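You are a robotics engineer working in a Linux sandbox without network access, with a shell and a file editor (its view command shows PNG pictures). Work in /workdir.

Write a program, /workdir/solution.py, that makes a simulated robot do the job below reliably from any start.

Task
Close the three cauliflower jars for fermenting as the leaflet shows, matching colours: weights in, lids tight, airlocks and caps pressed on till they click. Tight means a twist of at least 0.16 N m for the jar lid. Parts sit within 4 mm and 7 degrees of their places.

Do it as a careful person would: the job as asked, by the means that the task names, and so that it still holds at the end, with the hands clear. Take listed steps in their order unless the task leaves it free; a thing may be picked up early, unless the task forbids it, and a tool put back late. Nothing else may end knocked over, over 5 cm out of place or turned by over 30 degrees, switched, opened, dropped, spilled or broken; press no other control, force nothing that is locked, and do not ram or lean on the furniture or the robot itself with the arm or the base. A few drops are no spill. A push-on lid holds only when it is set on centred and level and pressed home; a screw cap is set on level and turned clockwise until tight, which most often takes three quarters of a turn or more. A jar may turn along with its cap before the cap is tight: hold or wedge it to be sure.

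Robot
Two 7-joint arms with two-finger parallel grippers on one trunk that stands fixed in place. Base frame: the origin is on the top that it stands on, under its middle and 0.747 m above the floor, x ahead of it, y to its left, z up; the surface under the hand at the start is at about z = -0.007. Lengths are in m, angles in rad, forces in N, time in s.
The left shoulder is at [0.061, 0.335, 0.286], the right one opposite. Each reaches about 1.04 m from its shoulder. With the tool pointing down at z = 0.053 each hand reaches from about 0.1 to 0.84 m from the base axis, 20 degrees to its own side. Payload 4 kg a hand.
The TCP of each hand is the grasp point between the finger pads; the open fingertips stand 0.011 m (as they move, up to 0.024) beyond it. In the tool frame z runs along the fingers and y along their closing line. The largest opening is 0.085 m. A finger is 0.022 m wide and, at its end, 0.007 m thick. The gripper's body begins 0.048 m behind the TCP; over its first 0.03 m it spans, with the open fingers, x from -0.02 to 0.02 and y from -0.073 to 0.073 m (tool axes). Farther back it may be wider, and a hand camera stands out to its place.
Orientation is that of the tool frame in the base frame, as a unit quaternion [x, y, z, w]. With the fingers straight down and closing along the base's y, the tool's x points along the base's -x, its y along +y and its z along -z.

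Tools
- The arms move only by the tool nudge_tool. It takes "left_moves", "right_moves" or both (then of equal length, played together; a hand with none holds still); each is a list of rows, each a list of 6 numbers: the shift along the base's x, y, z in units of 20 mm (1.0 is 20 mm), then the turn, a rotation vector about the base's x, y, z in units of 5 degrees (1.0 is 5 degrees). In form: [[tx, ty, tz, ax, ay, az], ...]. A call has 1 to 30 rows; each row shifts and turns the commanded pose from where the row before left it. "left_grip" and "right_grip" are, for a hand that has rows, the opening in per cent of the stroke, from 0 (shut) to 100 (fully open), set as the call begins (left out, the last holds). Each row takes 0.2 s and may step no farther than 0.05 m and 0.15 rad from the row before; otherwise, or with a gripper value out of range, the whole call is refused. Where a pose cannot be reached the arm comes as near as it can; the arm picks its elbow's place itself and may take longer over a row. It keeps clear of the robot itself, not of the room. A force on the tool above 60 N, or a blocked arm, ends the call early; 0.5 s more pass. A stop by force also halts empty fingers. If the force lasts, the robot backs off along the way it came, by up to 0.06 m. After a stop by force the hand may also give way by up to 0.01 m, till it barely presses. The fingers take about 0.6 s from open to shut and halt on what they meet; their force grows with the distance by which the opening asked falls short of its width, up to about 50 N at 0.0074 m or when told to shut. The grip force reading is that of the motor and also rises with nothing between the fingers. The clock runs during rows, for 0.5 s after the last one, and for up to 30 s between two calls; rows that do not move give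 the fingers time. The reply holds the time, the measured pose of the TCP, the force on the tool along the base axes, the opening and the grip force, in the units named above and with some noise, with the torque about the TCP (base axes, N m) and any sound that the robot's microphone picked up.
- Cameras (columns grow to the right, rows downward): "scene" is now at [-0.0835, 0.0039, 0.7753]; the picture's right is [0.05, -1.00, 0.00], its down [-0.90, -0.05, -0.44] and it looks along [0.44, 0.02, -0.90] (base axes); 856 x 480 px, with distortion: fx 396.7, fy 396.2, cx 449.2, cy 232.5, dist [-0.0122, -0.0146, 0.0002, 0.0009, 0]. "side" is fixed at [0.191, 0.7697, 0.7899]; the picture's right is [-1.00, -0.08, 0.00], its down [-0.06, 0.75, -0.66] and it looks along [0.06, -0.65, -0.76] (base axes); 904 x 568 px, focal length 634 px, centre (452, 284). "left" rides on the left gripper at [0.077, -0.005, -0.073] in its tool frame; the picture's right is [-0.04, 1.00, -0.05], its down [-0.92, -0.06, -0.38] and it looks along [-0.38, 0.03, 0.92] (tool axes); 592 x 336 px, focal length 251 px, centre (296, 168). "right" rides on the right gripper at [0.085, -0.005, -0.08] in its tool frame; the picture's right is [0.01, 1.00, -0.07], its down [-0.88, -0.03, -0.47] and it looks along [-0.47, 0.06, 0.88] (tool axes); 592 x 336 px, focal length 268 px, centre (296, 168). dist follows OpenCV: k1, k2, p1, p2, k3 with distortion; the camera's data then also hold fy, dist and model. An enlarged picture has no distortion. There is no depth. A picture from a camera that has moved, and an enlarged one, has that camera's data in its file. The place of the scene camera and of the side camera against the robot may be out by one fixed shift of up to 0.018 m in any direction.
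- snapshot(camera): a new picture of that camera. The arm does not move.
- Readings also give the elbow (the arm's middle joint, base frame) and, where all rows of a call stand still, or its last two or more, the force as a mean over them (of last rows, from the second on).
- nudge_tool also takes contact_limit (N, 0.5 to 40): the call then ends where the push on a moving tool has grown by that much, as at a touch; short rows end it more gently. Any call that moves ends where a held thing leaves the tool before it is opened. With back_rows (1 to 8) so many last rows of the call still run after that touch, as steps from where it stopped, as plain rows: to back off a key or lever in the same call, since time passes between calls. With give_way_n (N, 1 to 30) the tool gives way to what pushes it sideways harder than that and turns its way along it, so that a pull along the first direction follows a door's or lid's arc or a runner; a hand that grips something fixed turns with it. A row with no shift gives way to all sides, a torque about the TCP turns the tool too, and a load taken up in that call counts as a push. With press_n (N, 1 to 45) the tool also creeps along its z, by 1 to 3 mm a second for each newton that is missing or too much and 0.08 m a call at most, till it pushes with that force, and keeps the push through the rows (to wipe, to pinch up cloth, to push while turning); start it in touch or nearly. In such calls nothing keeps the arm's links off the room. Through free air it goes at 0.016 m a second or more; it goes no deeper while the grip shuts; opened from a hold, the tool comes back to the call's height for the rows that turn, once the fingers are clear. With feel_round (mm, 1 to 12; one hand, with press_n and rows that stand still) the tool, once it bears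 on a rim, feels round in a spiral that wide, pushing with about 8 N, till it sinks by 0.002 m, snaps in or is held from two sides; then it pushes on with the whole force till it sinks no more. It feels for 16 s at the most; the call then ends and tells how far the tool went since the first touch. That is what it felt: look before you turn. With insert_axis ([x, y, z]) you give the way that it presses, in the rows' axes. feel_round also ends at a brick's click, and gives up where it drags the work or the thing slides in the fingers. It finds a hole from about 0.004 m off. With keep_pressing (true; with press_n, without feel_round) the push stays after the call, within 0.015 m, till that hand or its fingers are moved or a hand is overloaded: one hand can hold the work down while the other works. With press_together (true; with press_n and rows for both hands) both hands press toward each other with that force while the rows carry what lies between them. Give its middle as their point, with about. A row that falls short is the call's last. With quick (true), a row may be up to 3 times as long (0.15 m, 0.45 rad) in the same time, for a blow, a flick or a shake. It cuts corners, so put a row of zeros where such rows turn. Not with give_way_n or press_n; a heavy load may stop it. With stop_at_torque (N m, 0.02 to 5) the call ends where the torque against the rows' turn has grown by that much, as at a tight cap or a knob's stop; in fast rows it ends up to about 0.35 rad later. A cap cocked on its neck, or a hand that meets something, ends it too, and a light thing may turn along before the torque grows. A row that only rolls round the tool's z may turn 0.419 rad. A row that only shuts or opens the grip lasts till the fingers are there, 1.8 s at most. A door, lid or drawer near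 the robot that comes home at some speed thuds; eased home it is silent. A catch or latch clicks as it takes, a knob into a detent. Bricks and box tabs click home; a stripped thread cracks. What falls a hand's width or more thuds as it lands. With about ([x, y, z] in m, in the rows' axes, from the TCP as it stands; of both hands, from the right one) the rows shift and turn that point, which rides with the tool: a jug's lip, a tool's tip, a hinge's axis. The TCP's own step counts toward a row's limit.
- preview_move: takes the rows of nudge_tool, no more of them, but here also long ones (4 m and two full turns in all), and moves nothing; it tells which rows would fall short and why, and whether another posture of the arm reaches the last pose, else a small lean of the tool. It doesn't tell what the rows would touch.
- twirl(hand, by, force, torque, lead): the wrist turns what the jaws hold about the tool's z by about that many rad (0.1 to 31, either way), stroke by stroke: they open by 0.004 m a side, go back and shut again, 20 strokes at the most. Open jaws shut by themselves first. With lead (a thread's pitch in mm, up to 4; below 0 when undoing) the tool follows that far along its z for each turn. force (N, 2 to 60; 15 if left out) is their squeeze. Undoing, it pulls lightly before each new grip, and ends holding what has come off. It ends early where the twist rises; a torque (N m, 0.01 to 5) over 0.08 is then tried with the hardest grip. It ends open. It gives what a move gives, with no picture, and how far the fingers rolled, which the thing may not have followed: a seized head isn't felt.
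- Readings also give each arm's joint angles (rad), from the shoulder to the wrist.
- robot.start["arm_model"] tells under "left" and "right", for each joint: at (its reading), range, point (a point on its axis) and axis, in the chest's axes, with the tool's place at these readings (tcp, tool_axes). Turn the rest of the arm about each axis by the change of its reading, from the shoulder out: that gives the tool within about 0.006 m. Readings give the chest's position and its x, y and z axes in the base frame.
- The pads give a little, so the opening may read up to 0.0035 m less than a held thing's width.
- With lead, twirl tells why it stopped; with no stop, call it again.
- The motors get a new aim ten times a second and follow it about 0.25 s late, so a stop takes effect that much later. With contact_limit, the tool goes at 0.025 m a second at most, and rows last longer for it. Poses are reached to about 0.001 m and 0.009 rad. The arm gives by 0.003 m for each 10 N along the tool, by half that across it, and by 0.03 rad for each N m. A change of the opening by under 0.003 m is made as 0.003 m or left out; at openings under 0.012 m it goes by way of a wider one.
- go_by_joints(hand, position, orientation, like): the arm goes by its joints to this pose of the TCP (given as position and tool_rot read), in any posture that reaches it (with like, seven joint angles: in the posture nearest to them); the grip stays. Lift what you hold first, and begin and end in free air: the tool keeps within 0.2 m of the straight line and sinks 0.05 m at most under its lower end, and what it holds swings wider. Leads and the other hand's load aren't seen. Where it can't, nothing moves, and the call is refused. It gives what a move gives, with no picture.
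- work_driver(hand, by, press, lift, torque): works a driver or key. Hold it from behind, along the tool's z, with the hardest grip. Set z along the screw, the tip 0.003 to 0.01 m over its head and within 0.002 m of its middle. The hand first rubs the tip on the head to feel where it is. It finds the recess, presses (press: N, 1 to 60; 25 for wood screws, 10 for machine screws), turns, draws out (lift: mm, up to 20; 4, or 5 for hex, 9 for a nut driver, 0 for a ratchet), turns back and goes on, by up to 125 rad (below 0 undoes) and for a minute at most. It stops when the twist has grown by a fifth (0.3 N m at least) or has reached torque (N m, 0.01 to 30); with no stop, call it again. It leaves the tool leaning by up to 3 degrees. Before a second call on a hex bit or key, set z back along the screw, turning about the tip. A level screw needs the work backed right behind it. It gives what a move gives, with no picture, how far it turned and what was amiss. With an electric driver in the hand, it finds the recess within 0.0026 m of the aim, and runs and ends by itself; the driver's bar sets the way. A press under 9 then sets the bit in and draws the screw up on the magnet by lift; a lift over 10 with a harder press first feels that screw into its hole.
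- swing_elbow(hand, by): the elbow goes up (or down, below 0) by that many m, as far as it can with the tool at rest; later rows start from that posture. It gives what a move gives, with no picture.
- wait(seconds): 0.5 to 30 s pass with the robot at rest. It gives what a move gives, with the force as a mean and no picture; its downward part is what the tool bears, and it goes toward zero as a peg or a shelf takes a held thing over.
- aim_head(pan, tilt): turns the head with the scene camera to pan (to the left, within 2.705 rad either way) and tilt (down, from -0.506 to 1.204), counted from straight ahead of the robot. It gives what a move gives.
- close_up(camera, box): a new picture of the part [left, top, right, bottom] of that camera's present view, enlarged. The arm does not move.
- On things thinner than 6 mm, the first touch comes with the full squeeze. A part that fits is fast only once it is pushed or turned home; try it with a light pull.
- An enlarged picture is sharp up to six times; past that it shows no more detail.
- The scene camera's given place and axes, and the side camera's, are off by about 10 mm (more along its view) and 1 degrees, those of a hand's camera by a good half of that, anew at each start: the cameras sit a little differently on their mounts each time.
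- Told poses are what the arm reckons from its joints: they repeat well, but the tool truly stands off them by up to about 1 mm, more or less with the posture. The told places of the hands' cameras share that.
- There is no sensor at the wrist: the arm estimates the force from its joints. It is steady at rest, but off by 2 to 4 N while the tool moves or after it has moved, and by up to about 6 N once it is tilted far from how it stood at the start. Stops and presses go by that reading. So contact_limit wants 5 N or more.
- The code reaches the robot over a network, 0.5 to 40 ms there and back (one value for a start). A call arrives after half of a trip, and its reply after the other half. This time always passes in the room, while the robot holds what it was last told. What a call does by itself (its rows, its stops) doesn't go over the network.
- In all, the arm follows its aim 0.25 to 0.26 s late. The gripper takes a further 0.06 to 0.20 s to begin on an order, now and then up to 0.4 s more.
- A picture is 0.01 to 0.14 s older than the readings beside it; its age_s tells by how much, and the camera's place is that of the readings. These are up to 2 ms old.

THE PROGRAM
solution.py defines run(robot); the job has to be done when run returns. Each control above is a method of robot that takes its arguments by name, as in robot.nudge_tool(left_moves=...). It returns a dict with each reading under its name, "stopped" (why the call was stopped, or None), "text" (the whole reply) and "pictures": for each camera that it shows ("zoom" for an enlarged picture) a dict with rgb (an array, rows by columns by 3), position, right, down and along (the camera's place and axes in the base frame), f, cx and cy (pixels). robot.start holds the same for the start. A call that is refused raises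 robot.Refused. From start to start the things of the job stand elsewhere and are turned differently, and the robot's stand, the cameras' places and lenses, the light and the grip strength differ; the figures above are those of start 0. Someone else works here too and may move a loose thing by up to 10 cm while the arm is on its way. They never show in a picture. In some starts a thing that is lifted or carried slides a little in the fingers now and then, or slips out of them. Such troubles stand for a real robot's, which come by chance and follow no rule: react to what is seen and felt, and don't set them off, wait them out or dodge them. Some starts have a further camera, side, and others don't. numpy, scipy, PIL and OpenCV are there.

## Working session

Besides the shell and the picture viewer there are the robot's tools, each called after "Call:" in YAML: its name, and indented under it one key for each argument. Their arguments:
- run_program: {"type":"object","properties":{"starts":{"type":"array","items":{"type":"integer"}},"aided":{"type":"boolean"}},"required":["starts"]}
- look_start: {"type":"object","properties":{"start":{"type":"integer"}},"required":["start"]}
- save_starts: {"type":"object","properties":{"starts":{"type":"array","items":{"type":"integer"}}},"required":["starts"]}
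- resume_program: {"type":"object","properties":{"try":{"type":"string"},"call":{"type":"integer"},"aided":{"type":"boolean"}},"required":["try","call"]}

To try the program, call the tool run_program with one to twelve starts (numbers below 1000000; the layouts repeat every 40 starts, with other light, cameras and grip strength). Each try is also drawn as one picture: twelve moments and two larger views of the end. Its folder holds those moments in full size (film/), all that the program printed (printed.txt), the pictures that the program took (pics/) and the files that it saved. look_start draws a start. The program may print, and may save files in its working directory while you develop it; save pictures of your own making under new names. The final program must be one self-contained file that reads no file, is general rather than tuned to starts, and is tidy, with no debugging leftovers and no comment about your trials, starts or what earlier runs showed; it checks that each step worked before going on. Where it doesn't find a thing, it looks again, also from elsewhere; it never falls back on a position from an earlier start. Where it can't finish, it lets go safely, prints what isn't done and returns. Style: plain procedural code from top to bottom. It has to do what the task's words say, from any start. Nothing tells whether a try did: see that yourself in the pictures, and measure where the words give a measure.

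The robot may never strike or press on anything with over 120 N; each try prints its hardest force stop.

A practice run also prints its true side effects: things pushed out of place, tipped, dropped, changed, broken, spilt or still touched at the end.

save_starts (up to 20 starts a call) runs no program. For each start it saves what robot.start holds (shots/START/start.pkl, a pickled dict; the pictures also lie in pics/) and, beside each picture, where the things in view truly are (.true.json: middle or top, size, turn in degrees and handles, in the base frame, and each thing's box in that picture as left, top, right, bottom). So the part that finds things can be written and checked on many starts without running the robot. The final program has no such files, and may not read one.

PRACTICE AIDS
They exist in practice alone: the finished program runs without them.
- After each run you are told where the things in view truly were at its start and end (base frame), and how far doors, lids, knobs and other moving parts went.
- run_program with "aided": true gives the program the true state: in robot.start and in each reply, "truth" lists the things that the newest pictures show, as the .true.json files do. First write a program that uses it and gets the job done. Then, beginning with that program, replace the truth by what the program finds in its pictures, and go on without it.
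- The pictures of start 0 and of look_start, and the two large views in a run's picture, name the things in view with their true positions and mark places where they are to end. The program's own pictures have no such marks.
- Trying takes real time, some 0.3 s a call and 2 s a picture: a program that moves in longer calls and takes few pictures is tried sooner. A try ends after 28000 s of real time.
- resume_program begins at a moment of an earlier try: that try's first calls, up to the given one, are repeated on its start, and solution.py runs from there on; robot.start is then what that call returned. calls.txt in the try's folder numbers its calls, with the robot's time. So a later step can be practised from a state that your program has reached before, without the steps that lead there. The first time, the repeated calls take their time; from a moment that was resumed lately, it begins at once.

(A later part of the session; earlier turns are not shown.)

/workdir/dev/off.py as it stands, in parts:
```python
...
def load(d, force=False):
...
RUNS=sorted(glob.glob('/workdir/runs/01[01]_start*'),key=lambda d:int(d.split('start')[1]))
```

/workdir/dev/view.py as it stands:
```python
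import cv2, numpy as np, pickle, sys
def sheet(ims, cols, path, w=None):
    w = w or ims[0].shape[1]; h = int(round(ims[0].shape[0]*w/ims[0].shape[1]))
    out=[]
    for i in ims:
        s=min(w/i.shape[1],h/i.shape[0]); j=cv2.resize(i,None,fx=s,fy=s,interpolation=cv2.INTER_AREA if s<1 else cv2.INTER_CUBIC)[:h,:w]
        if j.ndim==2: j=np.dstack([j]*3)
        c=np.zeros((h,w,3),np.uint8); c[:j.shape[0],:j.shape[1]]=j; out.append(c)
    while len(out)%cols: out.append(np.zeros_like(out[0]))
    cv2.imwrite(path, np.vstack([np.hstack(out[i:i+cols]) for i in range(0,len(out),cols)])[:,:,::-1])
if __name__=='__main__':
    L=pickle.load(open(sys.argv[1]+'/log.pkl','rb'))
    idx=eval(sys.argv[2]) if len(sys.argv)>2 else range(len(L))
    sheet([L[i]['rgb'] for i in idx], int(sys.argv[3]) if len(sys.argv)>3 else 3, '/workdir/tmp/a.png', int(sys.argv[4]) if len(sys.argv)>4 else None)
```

View /workdir/start0/pics/000_scene.png

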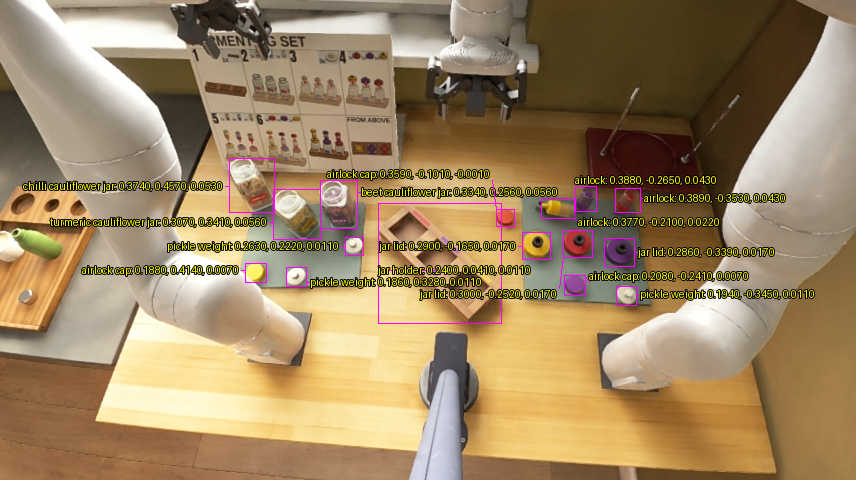

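View /workdir/start0/pics/000_side.png

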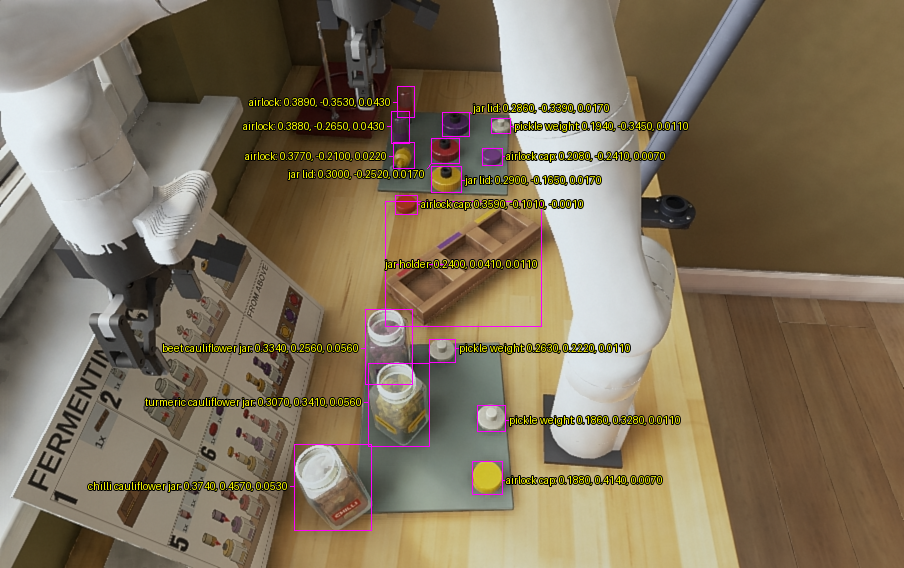

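```bash
cd /workdir; python3 dev/view.py runs/010_start0 "range(21)" 4 480; python3 -c "
import pickle
L=pickle.load(open('runs/010_start0/log.pkl','rb'))
for p in L: print(p['cam'],p['tag'],p['rgb'].shape,p['f'],p['cx'],p['cy'])
for t in L[-1]['truth']: print(t)
"
```

```text
right ring (336, 592, 3) 268.1 296.0 168.0
right ring (336, 592, 3) 268.1 296.0 168.0
right ring (336, 592, 3) 268.1 296.0 168.0
right ring (336, 592, 3) 268.1 296.0 168.0
left ring (336, 592, 3) 251.4 296.0 168.0
left ring (336, 592, 3) 251.4 296.0 168.0
left ring (336, 592, 3) 251.4 296.0 168.0
left ring (336, 592, 3) 251.4 296.0 168.0
left down (336, 592, 3) 251.4 296.0 168.0
left down (336, 592, 3) 251.4 296.0 168.0
left ring (336, 592, 3) 251.4 296.0 168.0
left ring (336, 592, 3) 251.4 296.0 168.0
left ring (336, 592, 3) 251.4 296.0 168.0
left ring (336, 592, 3) 251.4 296.0 168.0
right down (336, 592, 3) 268.1 296.0 168.0
right down (336, 592, 3) 268.1 296.0 168.0
right ring (336, 592, 3) 268.1 296.0 168.0
right ring (336, 592, 3) 268.1 296.0 168.0
right ring (336, 592, 3) 268.1 296.0 168.0
right ring (336, 592, 3) 268.1 296.0 168.0
scene scene (479, 856, 3) 362.8 450.5 231.5
{'name': 'jar holder', 'centre': [0.24, 0.041, 0.011], 'size': [0.27, 0.092, 0.036], 'yaw': 48.0, 'tilt': 0, 'foot_top_z': [-0.007, 0.029]}
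{'name': 'turmeric cauliflower jar', 'centre': [0.307, 0.341, 0.056], 'size': [0.058, 0.058, 0.11], 'yaw': 147.0, 'tilt': 0, 'foot_top_z': [0.001, 0.111]}
{'name': 'pickle weight', 'centre': [0.186, 0.328, 0.011], 'size': [0.038, 0.038, 0.02], 'yaw': -133.0, 'tilt': 0, 'foot_top_z': [0.001, 0.021]}
{'name': 'beet cauliflower jar', 'centre': [0.334, 0.256, 0.056], 'size': [0.058, 0.058, 0.11], 'yaw': 97.0, 'tilt': 0, 'foot_top_z': [0.001, 0.111]}
{'name': 'pickle weight', 'centre': [0.194, -0.345, 0.011], 'size': [0.038, 0.038, 0.02], 'yaw': 91.0, 'tilt': 0, 'foot_top_z': [0.001, 0.021]}
{'name': 'chilli cauliflower jar', 'centre': [0.374, 0.457, 0.053], 'size': [0.058, 0.058, 0.11], 'yaw': 126.0, 'tilt': 10, 'foot_top_z': [-0.008, 0.114]}
{'name': 'pickle weight', 'centre': [0.263, 0.222, 0.011], 'size': [0.038, 0.038, 0.02], 'yaw': 159.0, 'tilt': 0, 'foot_top_z': [0.001, 0.021]}
{'name': 'jar lid', 'centre': [0.29, -0.165, 0.017], 'size': [0.055, 0.055, 0.031], 'yaw': 44.0, 'tilt': 0, 'foot_top_z': [0.001, 0.032]}
{'name': 'airlock', 'centre': [0.377, -0.21, 0.022], 'size': [0.031, 0.031, 0.069], 'yaw': -89.0, 'tilt': 99, 'foot_top_z': [0.001, 0.043]}
{'name': 'airlock cap', 'centre': [0.188, 0.414, 0.007], 'size': [0.038, 0.038, 0.013], 'yaw': -179.0, 'tilt': 0, 'foot_top_z': [0.001, 0.014]}
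{'name': 'jar lid', 'centre': [0.286, -0.339, 0.017], 'size': [0.055, 0.055, 0.031], 'yaw': 10.0, 'tilt': 0, 'foot_top_z': [0.001, 0.032]}
{'name': 'airlock', 'centre': [0.388, -0.265, 0.043], 'size': [0.031, 0.031, 0.069], 'yaw': -89.0, 'tilt': 0, 'foot_top_z': [0.008, 0.077]}
{'name': 'airlock cap', 'centre': [0.208, -0.241, 0.007], 'size': [0.038, 0.038, 0.013], 'yaw': 120.0, 'tilt': 0, 'foot_top_z': [0.001, 0.014]}
{'name': 'jar lid', 'centre': [0.3, -0.252, 0.017], 'size': [0.055, 0.055, 0.031], 'yaw': -20.0, 'tilt': 0, 'foot_top_z': [0.001, 0.032]}
{'name': 'airlock', 'centre': [0.389, -0.353, 0.043], 'size': [0.031, 0.031, 0.069], 'yaw': -89.0, 'tilt': 0, 'foot_top_z': [0.008, 0.077]}
{'name': 'airlock cap', 'centre': [0.359, -0.101, -0.001], 'size': [0.038, 0.038, 0.013], 'yaw': 82.0, 'tilt': 0, 'foot_top_z': [-0.007, 0.006]}
```

View /workdir/tmp/a.png

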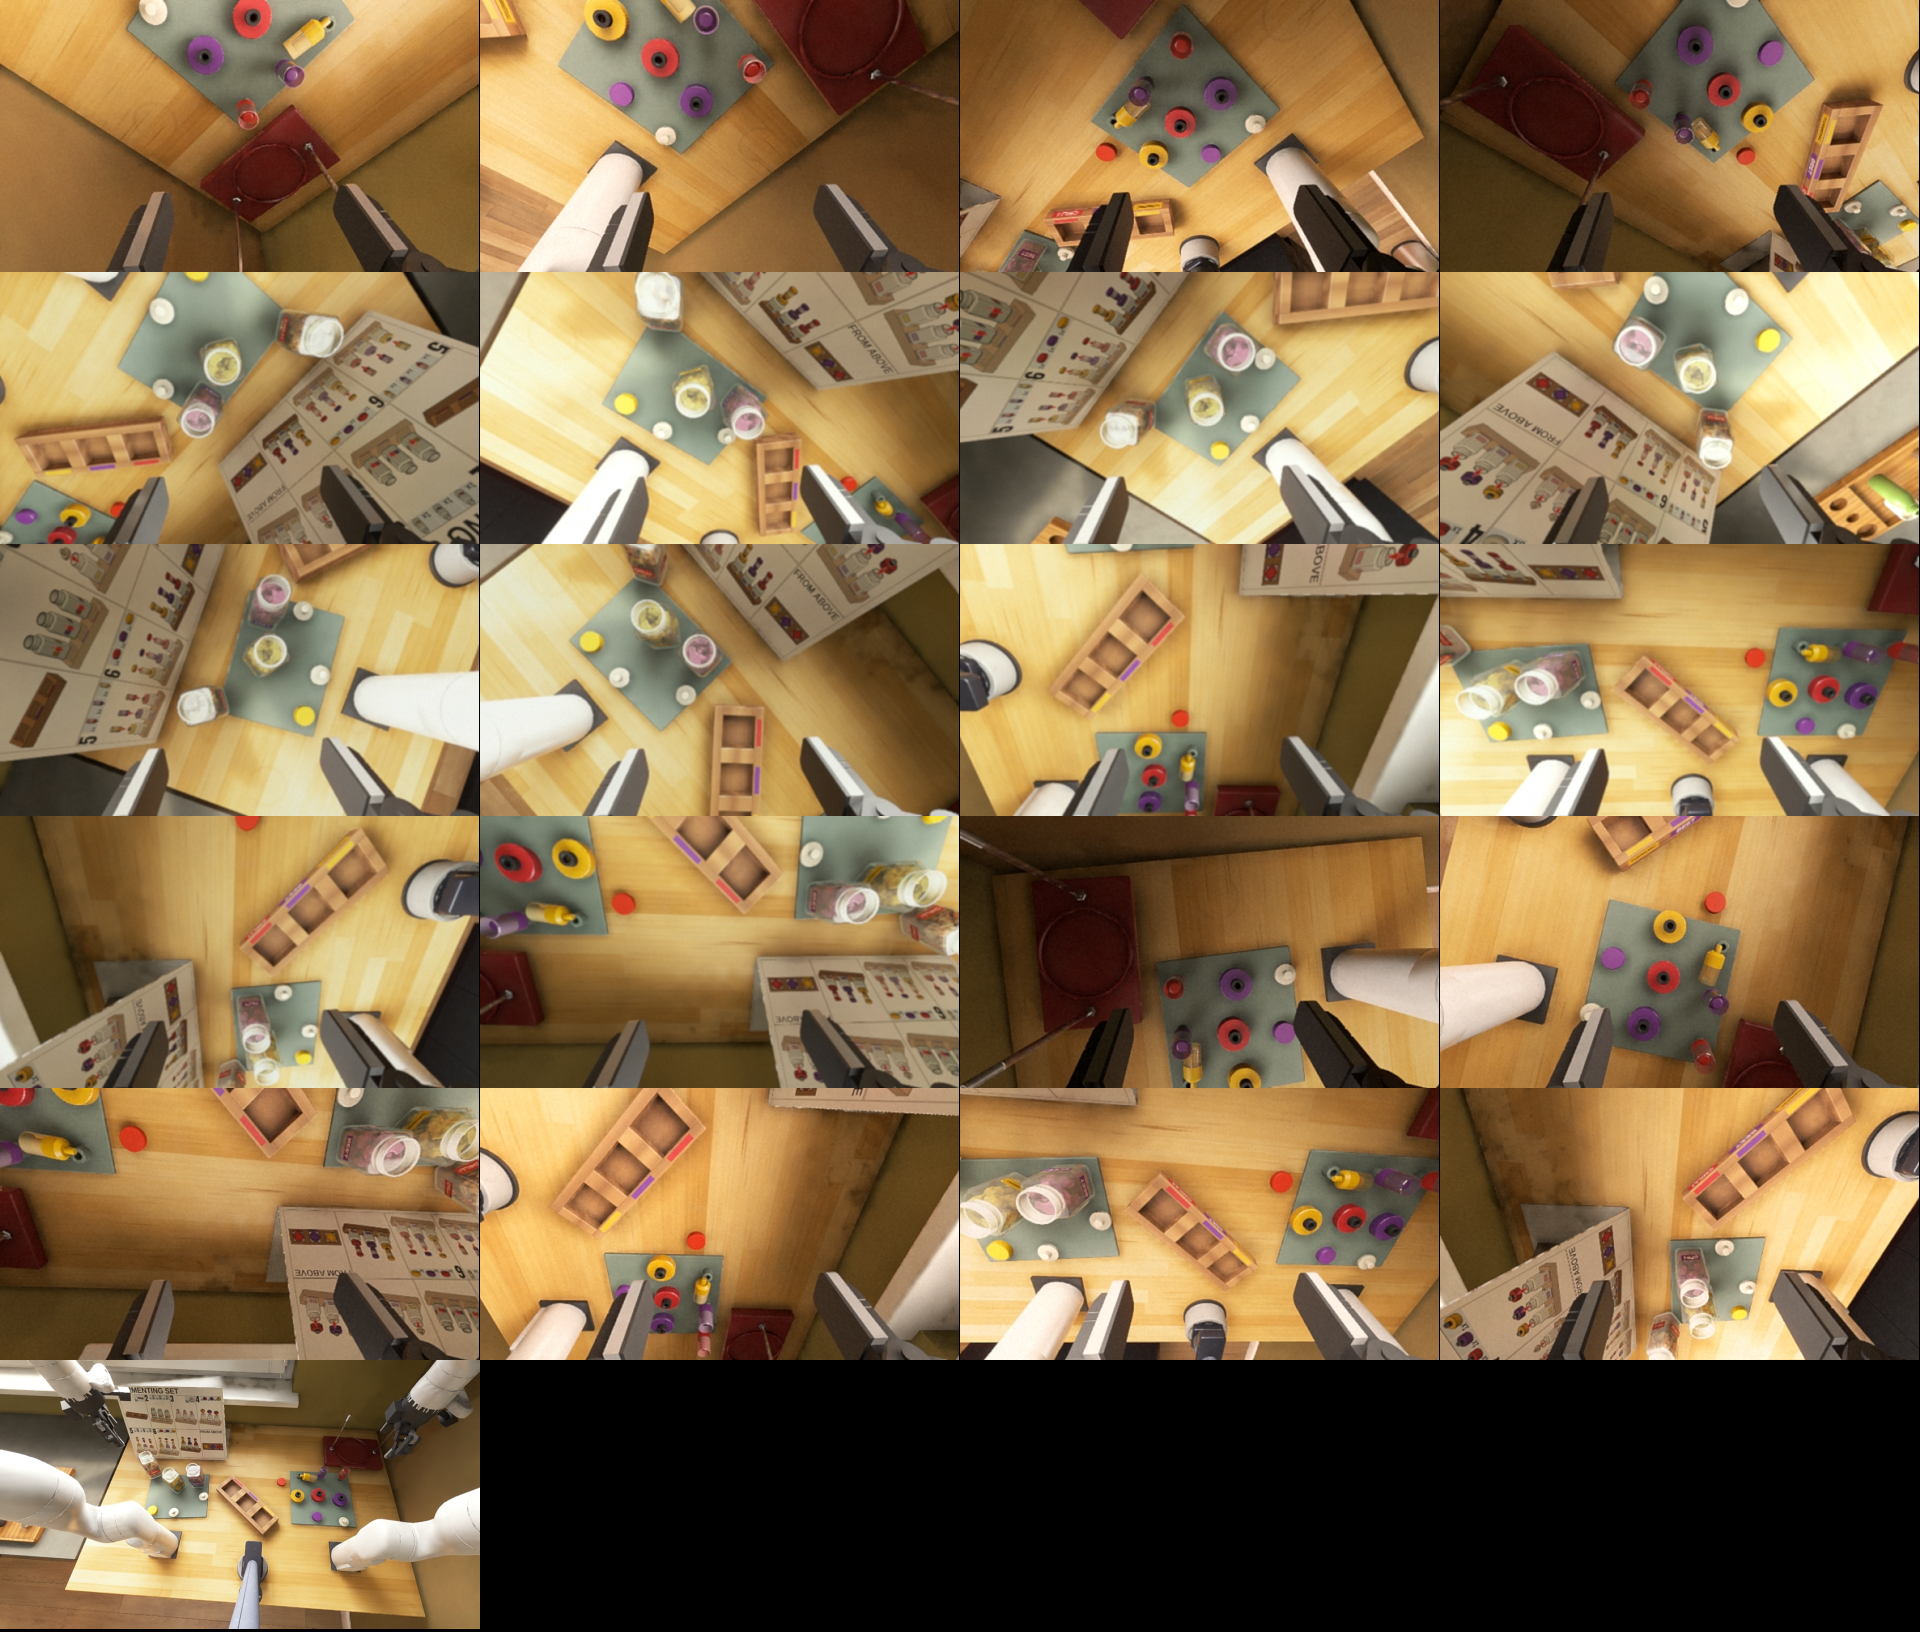

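```bash
cd /workdir; tail -15 solution.py; cat tools_truth.py; nproc; free -g; df -h /workdir
```

```text
    for h in order: ring(h,[0.34,SIGN[h]*0.33,0.30])
    for h in SIGN:
        for k,(y,x) in enumerate(((0.4,0.33),(0.2,0.33))):
            g=-SIGN[h]*S['now'][h+'_joint angles'][6]; s=(1 if g>0 else -1)*(1 if k==0 else -1)
            p,R=aim(h,[x,SIGN[h]*y,0],bearing(h,np.array([x,SIGN[h]*y]))+s*D(80),0.40); jump(h,p,R); shot(h,tag='down')
        ring(h,[0.38,0.06,0.30])
        p=np.array(PARK[h]); g=-SIGN[h]*S['now'][h+'_joint angles'][6]
        jump(h,p,down(bearing(h,p)+g))
def run(robot):
    begin(robot); quiet(); t=time.time()
    T0=S['truth']
    survey()
    shot('scene',tag='scene'); LOG[-1]['truth0']=T0
    print(time.time()-t, S['now']['time'])
    dump()
import json,glob,pickle
def things(s):
    out={}
    for f in glob.glob(f'shots/{s}/pics/*.true.json'):
        for t in json.load(open(f))['things']:
            out[(t['name'],tuple(t['centre']))]=t
    return sorted(out.values(),key=lambda t:t['name'])
2
               total        used        free      shared  buff/cache   available
Mem:               3           0           3           0           0           3
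Swap:              0           0           0
Filesystem      Size  Used Avail Use% Mounted on
/dev/vda        252G  1.7G   80G   3% /
```

Call:
run_program:
  starts: [1,3,4,7,8,11,12,15,17,18]
  aided: true

```text
start 1: the program ran to its end; ended at 86 s after 45 calls; force stops 0; side effects: none; picture: runs/011_start1/film.png
truly, at the start (base frame, m): jar holder middle [0.3, -0.002, 0.013], turned 126.0 degrees; turmeric cauliflower jar middle [0.325, 0.201, 0.058], turned 93.0 degrees; pickle weight middle [0.177, -0.359, 0.013], turned 20.0 degrees; beet cauliflower jar middle [0.369, 0.287, 0.058], turned 168.0 degrees; pickle weight middle [0.227, -0.189, 0.013], turned 54.0 degrees; chilli cauliflower jar middle [0.357, 0.417, 0.058], turned -64.0 degrees; pickle weight middle [0.223, -0.277, 0.013], turned 39.0 degrees; jar lid middle [0.285, -0.305, 0.018], turned -135.0 degrees; airlock middle [0.416, -0.196, 0.018], turned 174.0 degrees; airlock cap middle [0.252, 0.293, 0.009], turned 75.0 degrees; jar lid middle [0.303, -0.212, 0.018], turned -66.0 degrees; airlock middle [0.402, -0.322, 0.018], turned 133.0 degrees; airlock cap middle [0.238, 0.211, 0.009], turned 0.0 degrees; jar lid middle [0.269, -0.371, 0.018], turned -41.0 degrees; airlock middle [0.368, -0.38, 0.044], turned -97.0 degrees; airlock cap middle [0.252, 0.373, 0.009], turned 14.0 degrees
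truly, at the end (base frame, m): jar holder middle [0.3, -0.002, 0.013], turned 126.0 degrees; turmeric cauliflower jar middle [0.325, 0.201, 0.058], turned 93.0 degrees; pickle weight middle [0.177, -0.359, 0.013], turned 20.0 degrees; beet cauliflower jar middle [0.369, 0.287, 0.058], turned 168.0 degrees; pickle weight middle [0.227, -0.189, 0.013], turned 54.0 degrees; chilli cauliflower jar middle [0.357, 0.417, 0.058], turned -64.0 degrees; pickle weight middle [0.223, -0.277, 0.013], turned 39.0 degrees; jar lid middle [0.285, -0.305, 0.018], turned -135.0 degrees; airlock middle [0.416, -0.196, 0.018], turned 174.0 degrees; airlock cap middle [0.252, 0.293, 0.009], turned 75.0 degrees; jar lid middle [0.303, -0.212, 0.018], turned -66.0 degrees; airlock middle [0.402, -0.322, 0.018], turned 133.0 degrees; airlock cap middle [0.238, 0.211, 0.009], turned 0.0 degrees; jar lid middle [0.269, -0.371, 0.018], turned -41.0 degrees; airlock middle [0.368, -0.38, 0.044], turned -97.0 degrees; airlock cap middle [0.252, 0.373, 0.009], turned 14.0 degrees

start 3: the program ran to its end; ended at 83 s after 45 calls; force stops 0; side effects: none; picture: runs/011_start3/film.png
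truly, at the start (base frame, m): jar holder middle [0.318, 0.031, 0.009], turned -100.0 degrees; turmeric cauliflower jar middle [0.39, 0.329, 0.054], turned -24.0 degrees; pickle weight middle [0.259, 0.383, 0.009], turned 176.0 degrees; beet cauliflower jar middle [0.431, 0.431, 0.054], turned 100.0 degrees; pickle weight middle [0.199, -0.355, 0.009], turned -108.0 degrees; chilli cauliflower jar middle [0.34, 0.221, 0.054], turned 103.0 degrees; pickle weight middle [0.236, 0.189, 0.005], turned 69.0 degrees; jar lid middle [0.287, -0.185, 0.015], turned -43.0 degrees; airlock middle [0.376, -0.163, 0.016], turned 54.0 degrees; airlock cap middle [0.229, 0.305, 0.006], turned 8.0 degrees; jar lid middle [0.284, -0.383, 0.015], turned -32.0 degrees; airlock middle [0.358, -0.262, 0.014], turned -84.0 degrees; airlock cap middle [0.175, -0.281, 0.006], turned -19.0 degrees; jar lid middle [0.295, -0.298, 0.015], turned -49.0 degrees; airlock middle [0.37, -0.375, 0.041], turned -91.0 degrees; airlock cap middle [0.204, -0.209, 0.006], turned 14.0 degrees
truly, at the end (base frame, m): jar holder middle [0.318, 0.031, 0.009], turned -100.0 degrees; turmeric cauliflower jar middle [0.39, 0.329, 0.054], turned -24.0 degrees; pickle weight middle [0.259, 0.383, 0.009], turned 176.0 degrees; beet cauliflower jar middle [0.431, 0.431, 0.054], turned 100.0 degrees; pickle weight middle [0.199, -0.355, 0.009], turned -108.0 degrees; chilli cauliflower jar middle [0.34, 0.221, 0.054], turned 103.0 degrees; pickle weight middle [0.236, 0.189, 0.005], turned 69.0 degrees; jar lid middle [0.287, -0.185, 0.015], turned -43.0 degrees; airlock middle [0.376, -0.163, 0.016], turned 54.0 degrees; airlock cap middle [0.229, 0.305, 0.006], turned 8.0 degrees; jar lid middle [0.284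, -0.383, 0.015], turned -32.0 degrees; airlock middle [0.358, -0.262, 0.014], turned -84.0 degrees; airlock cap middle [0.175, -0.281, 0.006], turned -19.0 degrees; jar lid middle [0.295, -0.298, 0.015], turned -49.0 degrees; airlock middle [0.37, -0.375, 0.041], turned -91.0 degrees; airlock cap middle [0.204, -0.209, 0.006], turned 14.0 degrees

start 4: the program ran to its end; ended at 88 s after 45 calls; force stops 0; side effects: none; picture: runs/011_start4/film.png
truly, at the start (base frame, m): jar holder middle [0.306, 0.057, 0.015], turned 176.0 degrees; turmeric cauliflower jar middle [0.259, 0.261, 0.06], turned 144.0 degrees; pickle weight middle [0.28, 0.448, 0.015], turned 104.0 degrees; beet cauliflower jar middle [0.31, 0.357, 0.06], turned 8.0 degrees; pickle weight middle [0.236, -0.3, 0.015], turned 60.0 degrees; chilli cauliflower jar middle [0.347, 0.451, 0.06], turned 34.0 degrees; pickle weight middle [0.211, -0.156, 0.015], turned -87.0 degrees; jar lid middle [0.351, -0.366, 0.02], turned -59.0 degrees; airlock middle [0.405, -0.147, 0.02], turned 113.0 degrees; airlock cap middle [0.196, 0.23, 0.011], turned 51.0 degrees; jar lid middle [0.333, -0.169, 0.02], turned 108.0 degrees; airlock middle [0.439, -0.229, 0.02], turned -141.0 degrees; airlock cap middle [0.22, 0.428, 0.011], turned 10.0 degrees; jar lid middle [0.338, -0.243, 0.02], turned -151.0 degrees; airlock middle [0.428, -0.307, 0.02], turned -146.0 degrees; airlock cap middle [0.262, -0.371, 0.011], turned 136.0 degrees
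truly, at the end (base frame, m): jar holder middle [0.306, 0.057, 0.015], turned 176.0 degrees; turmeric cauliflower jar middle [0.259, 0.261, 0.06], turned 144.0 degrees; pickle weight middle [0.28, 0.448, 0.015], turned 104.0 degrees; beet cauliflower jar middle [0.31, 0.357, 0.06], turned 8.0 degrees; pickle weight middle [0.236, -0.3, 0.015], turned 60.0 degrees; chilli cauliflower jar middle [0.347, 0.451, 0.06], turned 34.0 degrees; pickle weight middle [0.211, -0.156, 0.015], turned -87.0 degrees; jar lid middle [0.351, -0.366, 0.02], turned -59.0 degrees; airlock middle [0.405, -0.147, 0.02], turned 113.0 degrees; airlock cap middle [0.196, 0.23, 0.011], turned 51.0 degrees; jar lid middle [0.333, -0.169, 0.02], turned 108.0 degrees; airlock middle [0.439, -0.229, 0.02], turned -141.0 degrees; airlock cap middle [0.22, 0.428, 0.011], turned 10.0 degrees; jar lid middle [0.338, -0.243, 0.02], turned -151.0 degrees; airlock middle [0.428, -0.307, 0.02], turned -146.0 degrees; airlock cap middle [0.262, -0.371, 0.011], turned 136.0 degrees

start 7: the program ran to its end; ended at 81 s after 45 calls; force stops 0; side effects: none; picture: runs/011_start7/film.png
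truly, at the start (base frame, m): jar holder middle [0.332, 0.04, 0.015], turned -8.0 degrees; turmeric cauliflower jar middle [0.44, 0.461, 0.06], turned 162.0 degrees; pickle weight middle [0.353, 0.497, 0.015], turned 74.0 degrees; beet cauliflower jar middle [0.415, 0.269, 0.06], turned -131.0 degrees; pickle weight middle [0.273, 0.361, 0.015], turned -21.0 degrees; chilli cauliflower jar middle [0.412, 0.375, 0.06], turned -161.0 degrees; pickle weight middle [0.32, 0.289, 0.015], turned 1.0 degrees; jar lid middle [0.329, -0.303, 0.02], turned 46.0 degrees; airlock middle [0.468, -0.058, 0.012], turned 88.0 degrees; airlock cap middle [0.288, -0.102, 0.011], turned -36.0 degrees; jar lid middle [0.331, -0.211, 0.02], turned 117.0 degrees; airlock middle [0.421, -0.262, 0.026], turned -130.0 degrees; airlock cap middle [0.262, -0.166, 0.011], turned -86.0 degrees; jar lid middle [0.371, -0.154, 0.02], turned 134.0 degrees; airlock middle [0.425, -0.32, 0.046], turned -98.0 degrees; airlock cap middle [0.248, -0.253, 0.011], turned 162.0 degrees
truly, at the end (base frame, m): jar holder middle [0.332, 0.04, 0.015], turned -8.0 degrees; turmeric cauliflower jar middle [0.44, 0.461, 0.06], turned 162.0 degrees; pickle weight middle [0.353, 0.497, 0.015], turned 74.0 degrees; beet cauliflower jar middle [0.415, 0.269, 0.06], turned -131.0 degrees; pickle weight middle [0.273, 0.361, 0.015], turned -21.0 degrees; chilli cauliflower jar middle [0.412, 0.375, 0.06], turned -161.0 degrees; pickle weight middle [0.32, 0.289, 0.015], turned 1.0 degrees; jar lid middle [0.329, -0.303, 0.02], turned 46.0 degrees; airlock middle [0.468, -0.058, 0.012], turned 88.0 degrees; airlock cap middle [0.288, -0.102, 0.011], turned -36.0 degrees; jar lid middle [0.331, -0.211, 0.02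], turned 117.0 degrees; airlock middle [0.421, -0.262, 0.026], turned -130.0 degrees; airlock cap middle [0.262, -0.166, 0.011], turned -86.0 degrees; jar lid middle [0.371, -0.154, 0.02], turned 134.0 degrees; airlock middle [0.425, -0.32, 0.046], turned -98.0 degrees; airlock cap middle [0.248, -0.253, 0.011], turned 162.0 degrees

start 8: the program ran to its end; ended at 84 s after 45 calls; force stops 0; side effects: none; picture: runs/011_start8/film.png
truly, at the start (base frame, m): jar holder middle [0.279, -0.021, 0.01], turned 144.0 degrees; turmeric cauliflower jar middle [0.338, 0.295, 0.055], turned -68.0 degrees; pickle weight middle [0.309, -0.213, 0.01], turned 37.0 degrees; beet cauliflower jar middle [0.328, 0.39, 0.055], turned 65.0 degrees; pickle weight middle [0.194, 0.3, 0.01], turned 145.0 degrees; chilli cauliflower jar middle [0.381, 0.208, 0.055], turned 108.0 degrees; pickle weight middle [0.228, 0.354, 0.01], turned 152.0 degrees; jar lid middle [0.389, -0.372, 0.016], turned 165.0 degrees; airlock middle [0.446, -0.236, 0.016], turned -126.0 degrees; airlock cap middle [0.305, -0.289, 0.007], turned 145.0 degrees; jar lid middle [0.387, -0.289, 0.016], turned 156.0 degrees; airlock middle [0.564, -0.322, 0.008], turned 170.0 degrees; airlock cap middle [0.287, -0.35, 0.007], turned -171.0 degrees; jar lid middle [0.369, -0.191, 0.016], turned -117.0 degrees; airlock middle [0.478, -0.367, 0.016], turned -115.0 degrees; airlock cap middle [0.287, 0.207, 0.007], turned -156.0 degrees
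truly, at the end (base frame, m): jar holder middle [0.279, -0.021, 0.01], turned 144.0 degrees; turmeric cauliflower jar middle [0.338, 0.295, 0.055], turned -68.0 degrees; pickle weight middle [0.309, -0.213, 0.01], turned 37.0 degrees; beet cauliflower jar middle [0.328, 0.39, 0.055], turned 65.0 degrees; pickle weight middle [0.194, 0.3, 0.01], turned 145.0 degrees; chilli cauliflower jar middle [0.381, 0.208, 0.055], turned 108.0 degrees; pickle weight middle [0.228, 0.354, 0.01], turned 152.0 degrees; jar lid middle [0.389, -0.372, 0.016], turned 165.0 degrees; airlock middle [0.446, -0.236, 0.016], turned -126.0 degrees; airlock cap middle [0.305, -0.289, 0.007], turned 145.0 degrees; jar lid middle [0.387, -0.289, 0.016], turned 156.0 degrees; airlock middle [0.564, -0.322, 0.008], turned 170.0 degrees; airlock cap middle [0.287, -0.35, 0.007], turned -171.0 degrees; jar lid middle [0.369, -0.191, 0.016], turned -117.0 degrees; airlock middle [0.478, -0.367, 0.016], turned -115.0 degrees; airlock cap middle [0.287, 0.207, 0.007], turned -156.0 degrees

start 11: the program ran to its end; ended at 84 s after 45 calls; force stops 0; side effects: none; picture: runs/011_start11/film.png
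truly, at the start (base frame, m): jar holder middle [0.321, 0.004, 0.013], turned -161.0 degrees; turmeric cauliflower jar middle [0.351, 0.172, 0.058], turned -117.0 degrees; pickle weight middle [0.345, 0.412, 0.009], turned 101.0 degrees; beet cauliflower jar middle [0.435, 0.276, 0.058], turned -105.0 degrees; pickle weight middle [0.278, 0.228, 0.013], turned 132.0 degrees; chilli cauliflower jar middle [0.43, 0.359, 0.058], turned 168.0 degrees; pickle weight middle [0.276, -0.249, 0.013], turned 101.0 degrees; jar lid middle [0.332, -0.192, 0.019], turned -34.0 degrees; airlock middle [0.425, -0.119, 0.01], turned -178.0 degrees; airlock cap middle [0.269, -0.343, 0.01], turned -44.0 degrees; jar lid middle [0.377, -0.355, 0.019], turned -36.0 degrees; airlock middle [0.393, -0.304, 0.019], turned -136.0 degrees; airlock cap middle [0.316, 0.297, 0.01], turned 12.0 degrees; jar lid middle [0.341, -0.291, 0.019], turned 159.0 degrees; airlock middle [0.453, -0.36, 0.045], turned -80.0 degrees; airlock cap middle [0.238, -0.145, 0.002], turned 89.0 degrees
truly, at the end (base frame, m): jar holder middle [0.321, 0.004, 0.013], turned -161.0 degrees; turmeric cauliflower jar middle [0.351, 0.172, 0.058], turned -117.0 degrees; pickle weight middle [0.345, 0.412, 0.009], turned 101.0 degrees; beet cauliflower jar middle [0.435, 0.276, 0.058], turned -105.0 degrees; pickle weight middle [0.278, 0.228, 0.013], turned 132.0 degrees; chilli cauliflower jar middle [0.43, 0.359, 0.058], turned 168.0 degrees; pickle weight middle [0.276, -0.249, 0.013], turned 101.0 degrees; jar lid middle [0.332, -0.192, 0.019], turned -34.0 degrees; airlock middle [0.425, -0.119, 0.01], turned -178.0 degrees; airlock cap middle [0.269, -0.343, 0.01], turned -44.0 degrees; jar lid middle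 [0.377, -0.355, 0.019], turned -36.0 degrees; airlock middle [0.393, -0.304, 0.019], turned -136.0 degrees; airlock cap middle [0.316, 0.297, 0.01], turned 12.0 degrees; jar lid middle [0.341, -0.291, 0.019], turned 159.0 degrees; airlock middle [0.453, -0.36, 0.045], turned -80.0 degrees; airlock cap middle [0.238, -0.145, 0.002], turned 89.0 degrees

start 12: the program ran to its end; ended at 88 s after 45 calls; force stops 0; side effects: none; picture: runs/011_start12/film.png
truly, at the start (base frame, m): jar holder middle [0.291, 0.077, 0.017], turned -4.0 degrees; turmeric cauliflower jar middle [0.325, 0.327, 0.062], turned 117.0 degrees; pickle weight middle [0.184, 0.367, 0.017], turned 178.0 degrees; beet cauliflower jar middle [0.357, 0.217, 0.062], turned 135.0 degrees; pickle weight middle [0.39, -0.209, 0.017], turned -89.0 degrees; chilli cauliflower jar middle [0.223, 0.432, 0.062], turned -72.0 degrees; pickle weight middle [0.191, 0.311, 0.017], turned 40.0 degrees; jar lid middle [0.327, -0.189, 0.022], turned 160.0 degrees; airlock middle [0.252, -0.194, 0.022], turned 23.0 degrees; airlock cap middle [0.262, 0.292, 0.013], turned 161.0 degrees; jar lid middle [0.32, -0.263, 0.022], turned 20.0 degrees; airlock middle [0.444, -0.288, 0.022], turned -37.0 degrees; airlock cap middle [0.279, -0.372, 0.013], turned 93.0 degrees; jar lid middle [0.35, -0.346, 0.022], turned -156.0 degrees; airlock middle [0.25, -0.309, 0.022], turned -26.0 degrees; airlock cap middle [0.211, -0.103, 0.005], turned 119.0 degrees
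truly, at the end (base frame, m): jar holder middle [0.291, 0.077, 0.017], turned -4.0 degrees; turmeric cauliflower jar middle [0.325, 0.327, 0.062], turned 117.0 degrees; pickle weight middle [0.184, 0.367, 0.017], turned 178.0 degrees; beet cauliflower jar middle [0.357, 0.217, 0.062], turned 135.0 degrees; pickle weight middle [0.39, -0.209, 0.017], turned -89.0 degrees; chilli cauliflower jar middle [0.223, 0.432, 0.062], turned -72.0 degrees; pickle weight middle [0.191, 0.311, 0.017], turned 40.0 degrees; jar lid middle [0.327, -0.189, 0.022], turned 160.0 degrees; airlock middle [0.252, -0.194, 0.022], turned 23.0 degrees; airlock cap middle [0.262, 0.292, 0.013], turned 161.0 degrees; jar lid middle [0.32, -0.263, 0.022], turned 20.0 degrees; airlock middle [0.444, -0.288, 0.022], turned -37.0 degrees; airlock cap middle [0.279, -0.372, 0.013], turned 93.0 degrees; jar lid middle [0.35, -0.346, 0.022], turned -156.0 degrees; airlock middle [0.25, -0.309, 0.022], turned -26.0 degrees; airlock cap middle [0.211, -0.103, 0.005], turned 119.0 degrees

start 15: the program ran to its end; ended at 81 s after 45 calls; force stops 0; side effects: none; picture: runs/011_start15/film.png
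truly, at the start (base frame, m): jar holder middle [0.235, 0.005, 0.009], turned -3.0 degrees; turmeric cauliflower jar middle [0.293, 0.308, 0.054], turned -173.0 degrees; pickle weight middle [0.248, 0.358, 0.009], turned -133.0 degrees; beet cauliflower jar middle [0.307, 0.206, 0.054], turned 4.0 degrees; pickle weight middle [0.153, -0.279, 0.009], turned 74.0 degrees; chilli cauliflower jar middle [0.373, 0.366, 0.05], turned 177.0 degrees; pickle weight middle [0.154, 0.239, 0.009], turned 83.0 degrees; jar lid middle [0.283, -0.274, 0.014], turned -30.0 degrees; airlock middle [0.358, -0.333, 0.014], turned -97.0 degrees; airlock cap middle [0.161, -0.218, 0.005], turned -180.0 degrees; jar lid middle [0.357, -0.128, 0.006], turned -79.0 degrees; airlock middle [0.239, -0.194, 0.014], turned -143.0 degrees; airlock cap middle [0.149, -0.384, 0.005], turned -58.0 degrees; jar lid middle [0.237, -0.384, 0.014], turned 113.0 degrees; airlock middle [0.346, -0.376, 0.04], turned -176.0 degrees; airlock cap middle [0.18, 0.287, 0.005], turned -171.0 degrees
truly, at the end (base frame, m): jar holder middle [0.235, 0.005, 0.009], turned -3.0 degrees; turmeric cauliflower jar middle [0.293, 0.308, 0.054], turned -173.0 degrees; pickle weight middle [0.248, 0.358, 0.009], turned -133.0 degrees; beet cauliflower jar middle [0.307, 0.206, 0.054], turned 4.0 degrees; pickle weight middle [0.153, -0.279, 0.009], turned 74.0 degrees; chilli cauliflower jar middle [0.373, 0.366, 0.05], turned 177.0 degrees; pickle weight middle [0.154, 0.239, 0.009], turned 83.0 degrees; jar lid middle [0.283, -0.274, 0.014], turned -30.0 degrees; airlock middle [0.358, -0.333, 0.014], turned -97.0 degrees; airlock cap middle [0.161, -0.218, 0.005], turned -180.0 degrees; jar lid middle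 [0.357, -0.128, 0.006], turned -79.0 degrees; airlock middle [0.239, -0.194, 0.014], turned -143.0 degrees; airlock cap middle [0.149, -0.384, 0.005], turned -58.0 degrees; jar lid middle [0.237, -0.384, 0.014], turned 113.0 degrees; airlock middle [0.346, -0.376, 0.04], turned -176.0 degrees; airlock cap middle [0.18, 0.287, 0.005], turned -171.0 degrees

start 17: the program ran to its end; ended at 84 s after 45 calls; force stops 0; side effects: none; picture: runs/011_start17/film.png
truly, at the start (base frame, m): jar holder middle [0.304, 0.075, 0.01], turned 154.0 degrees; turmeric cauliflower jar middle [0.424, 0.362, 0.055], turned -59.0 degrees; pickle weight middle [0.228, -0.24, 0.01], turned -8.0 degrees; beet cauliflower jar middle [0.438, 0.253, 0.055], turned -96.0 degrees; pickle weight middle [0.274, 0.485, 0.01], turned 21.0 degrees; chilli cauliflower jar middle [0.415, 0.467, 0.055], turned 98.0 degrees; pickle weight middle [0.365, 0.303, 0.01], turned 49.0 degrees; jar lid middle [0.303, -0.326, 0.016], turned 168.0 degrees; airlock middle [0.453, -0.077, 0.008], turned -23.0 degrees; airlock cap middle [0.28, 0.275, 0.007], turned -83.0 degrees; jar lid middle [0.291, -0.221, 0.016], turned -29.0 degrees; airlock middle [0.391, -0.205, 0.016], turned -102.0 degrees; airlock cap middle [0.21, -0.312, 0.007], turned -165.0 degrees; jar lid middle [0.3, -0.139, 0.016], turned 51.0 degrees; airlock middle [0.511, -0.26, 0.008], turned -141.0 degrees; airlock cap middle [0.219, -0.104, 0.004], turned 113.0 degrees
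truly, at the end (base frame, m): jar holder middle [0.304, 0.075, 0.01], turned 154.0 degrees; turmeric cauliflower jar middle [0.424, 0.362, 0.055], turned -59.0 degrees; pickle weight middle [0.228, -0.24, 0.01], turned -8.0 degrees; beet cauliflower jar middle [0.438, 0.253, 0.055], turned -96.0 degrees; pickle weight middle [0.274, 0.485, 0.01], turned 21.0 degrees; chilli cauliflower jar middle [0.415, 0.467, 0.055], turned 98.0 degrees; pickle weight middle [0.365, 0.303, 0.01], turned 49.0 degrees; jar lid middle [0.303, -0.326, 0.016], turned 168.0 degrees; airlock middle [0.453, -0.077, 0.008], turned -23.0 degrees; airlock cap middle [0.28, 0.275, 0.007], turned -83.0 degrees; jar lid middle [0.291, -0.221, 0.016], turned -29.0 degrees; airlock middle [0.391, -0.205, 0.016], turned -102.0 degrees; airlock cap middle [0.21, -0.312, 0.007], turned -165.0 degrees; jar lid middle [0.3, -0.139, 0.016], turned 51.0 degrees; airlock middle [0.511, -0.26, 0.008], turned -141.0 degrees; airlock cap middle [0.219, -0.104, 0.004], turned 113.0 degrees

start 18: the program ran to its end; ended at 84 s after 45 calls; force stops 0; side effects: none; picture: runs/011_start18/film.png
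truly, at the start (base frame, m): jar holder middle [0.351, 0.011, 0.016], turned 21.0 degrees; turmeric cauliflower jar middle [0.208, 0.385, 0.061], turned 10.0 degrees; pickle weight middle [0.222, 0.186, 0.013], turned -167.0 degrees; beet cauliflower jar middle [0.378, 0.221, 0.061], turned 12.0 degrees; pickle weight middle [0.246, -0.344, 0.016], turned 156.0 degrees; chilli cauliflower jar middle [0.363, 0.344, 0.061], turned 122.0 degrees; pickle weight middle [0.194, 0.274, 0.016], turned 22.0 degrees; jar lid middle [0.329, -0.261, 0.022], turned 165.0 degrees; airlock middle [0.409, -0.099, 0.014], turned 63.0 degrees; airlock cap middle [0.225, -0.275, 0.013], turned 95.0 degrees; jar lid middle [0.309, -0.371, 0.022], turned 56.0 degrees; airlock middle [0.437, -0.272, 0.022], turned -179.0 degrees; airlock cap middle [0.292, 0.276, 0.013], turned 53.0 degrees; jar lid middle [0.329, -0.192, 0.022], turned 48.0 degrees; airlock middle [0.513, -0.345, 0.014], turned -175.0 degrees; airlock cap middle [0.208, -0.124, 0.009], turned -7.0 degrees
truly, at the end (base frame, m): jar holder middle [0.351, 0.011, 0.016], turned 21.0 degrees; turmeric cauliflower jar middle [0.208, 0.385, 0.061], turned 10.0 degrees; pickle weight middle [0.222, 0.186, 0.013], turned -167.0 degrees; beet cauliflower jar middle [0.378, 0.221, 0.061], turned 12.0 degrees; pickle weight middle [0.246, -0.344, 0.016], turned 156.0 degrees; chilli cauliflower jar middle [0.363, 0.344, 0.061], turned 122.0 degrees; pickle weight middle [0.194, 0.274, 0.016], turned 22.0 degrees; jar lid middle [0.329, -0.261, 0.022], turned 165.0 degrees; airlock middle [0.409, -0.099, 0.014], turned 63.0 degrees; airlock cap middle [0.225, -0.275, 0.013], turned 95.0 degrees; jar lid middle [0.309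, -0.371, 0.022], turned 56.0 degrees; airlock middle [0.437, -0.272, 0.022], turned -179.0 degrees; airlock cap middle [0.292, 0.276, 0.013], turned 53.0 degrees; jar lid middle [0.329, -0.192, 0.022], turned 48.0 degrees; airlock middle [0.513, -0.345, 0.014], turned -175.0 degrees; airlock cap middle [0.208, -0.124, 0.009], turned -7.0 degrees
```

```bash
cd /workdir; python3 dev/view.py runs/004_start5 "[6,9,11,12,14,15,24,25,26]" 3 592; (python3 -c "
exec(open('/workdir/dev/off.py').read())
for d in RUNS: load(d)
" > tmp/cal.log 2>&1 &)
```

```text
(no output)
```

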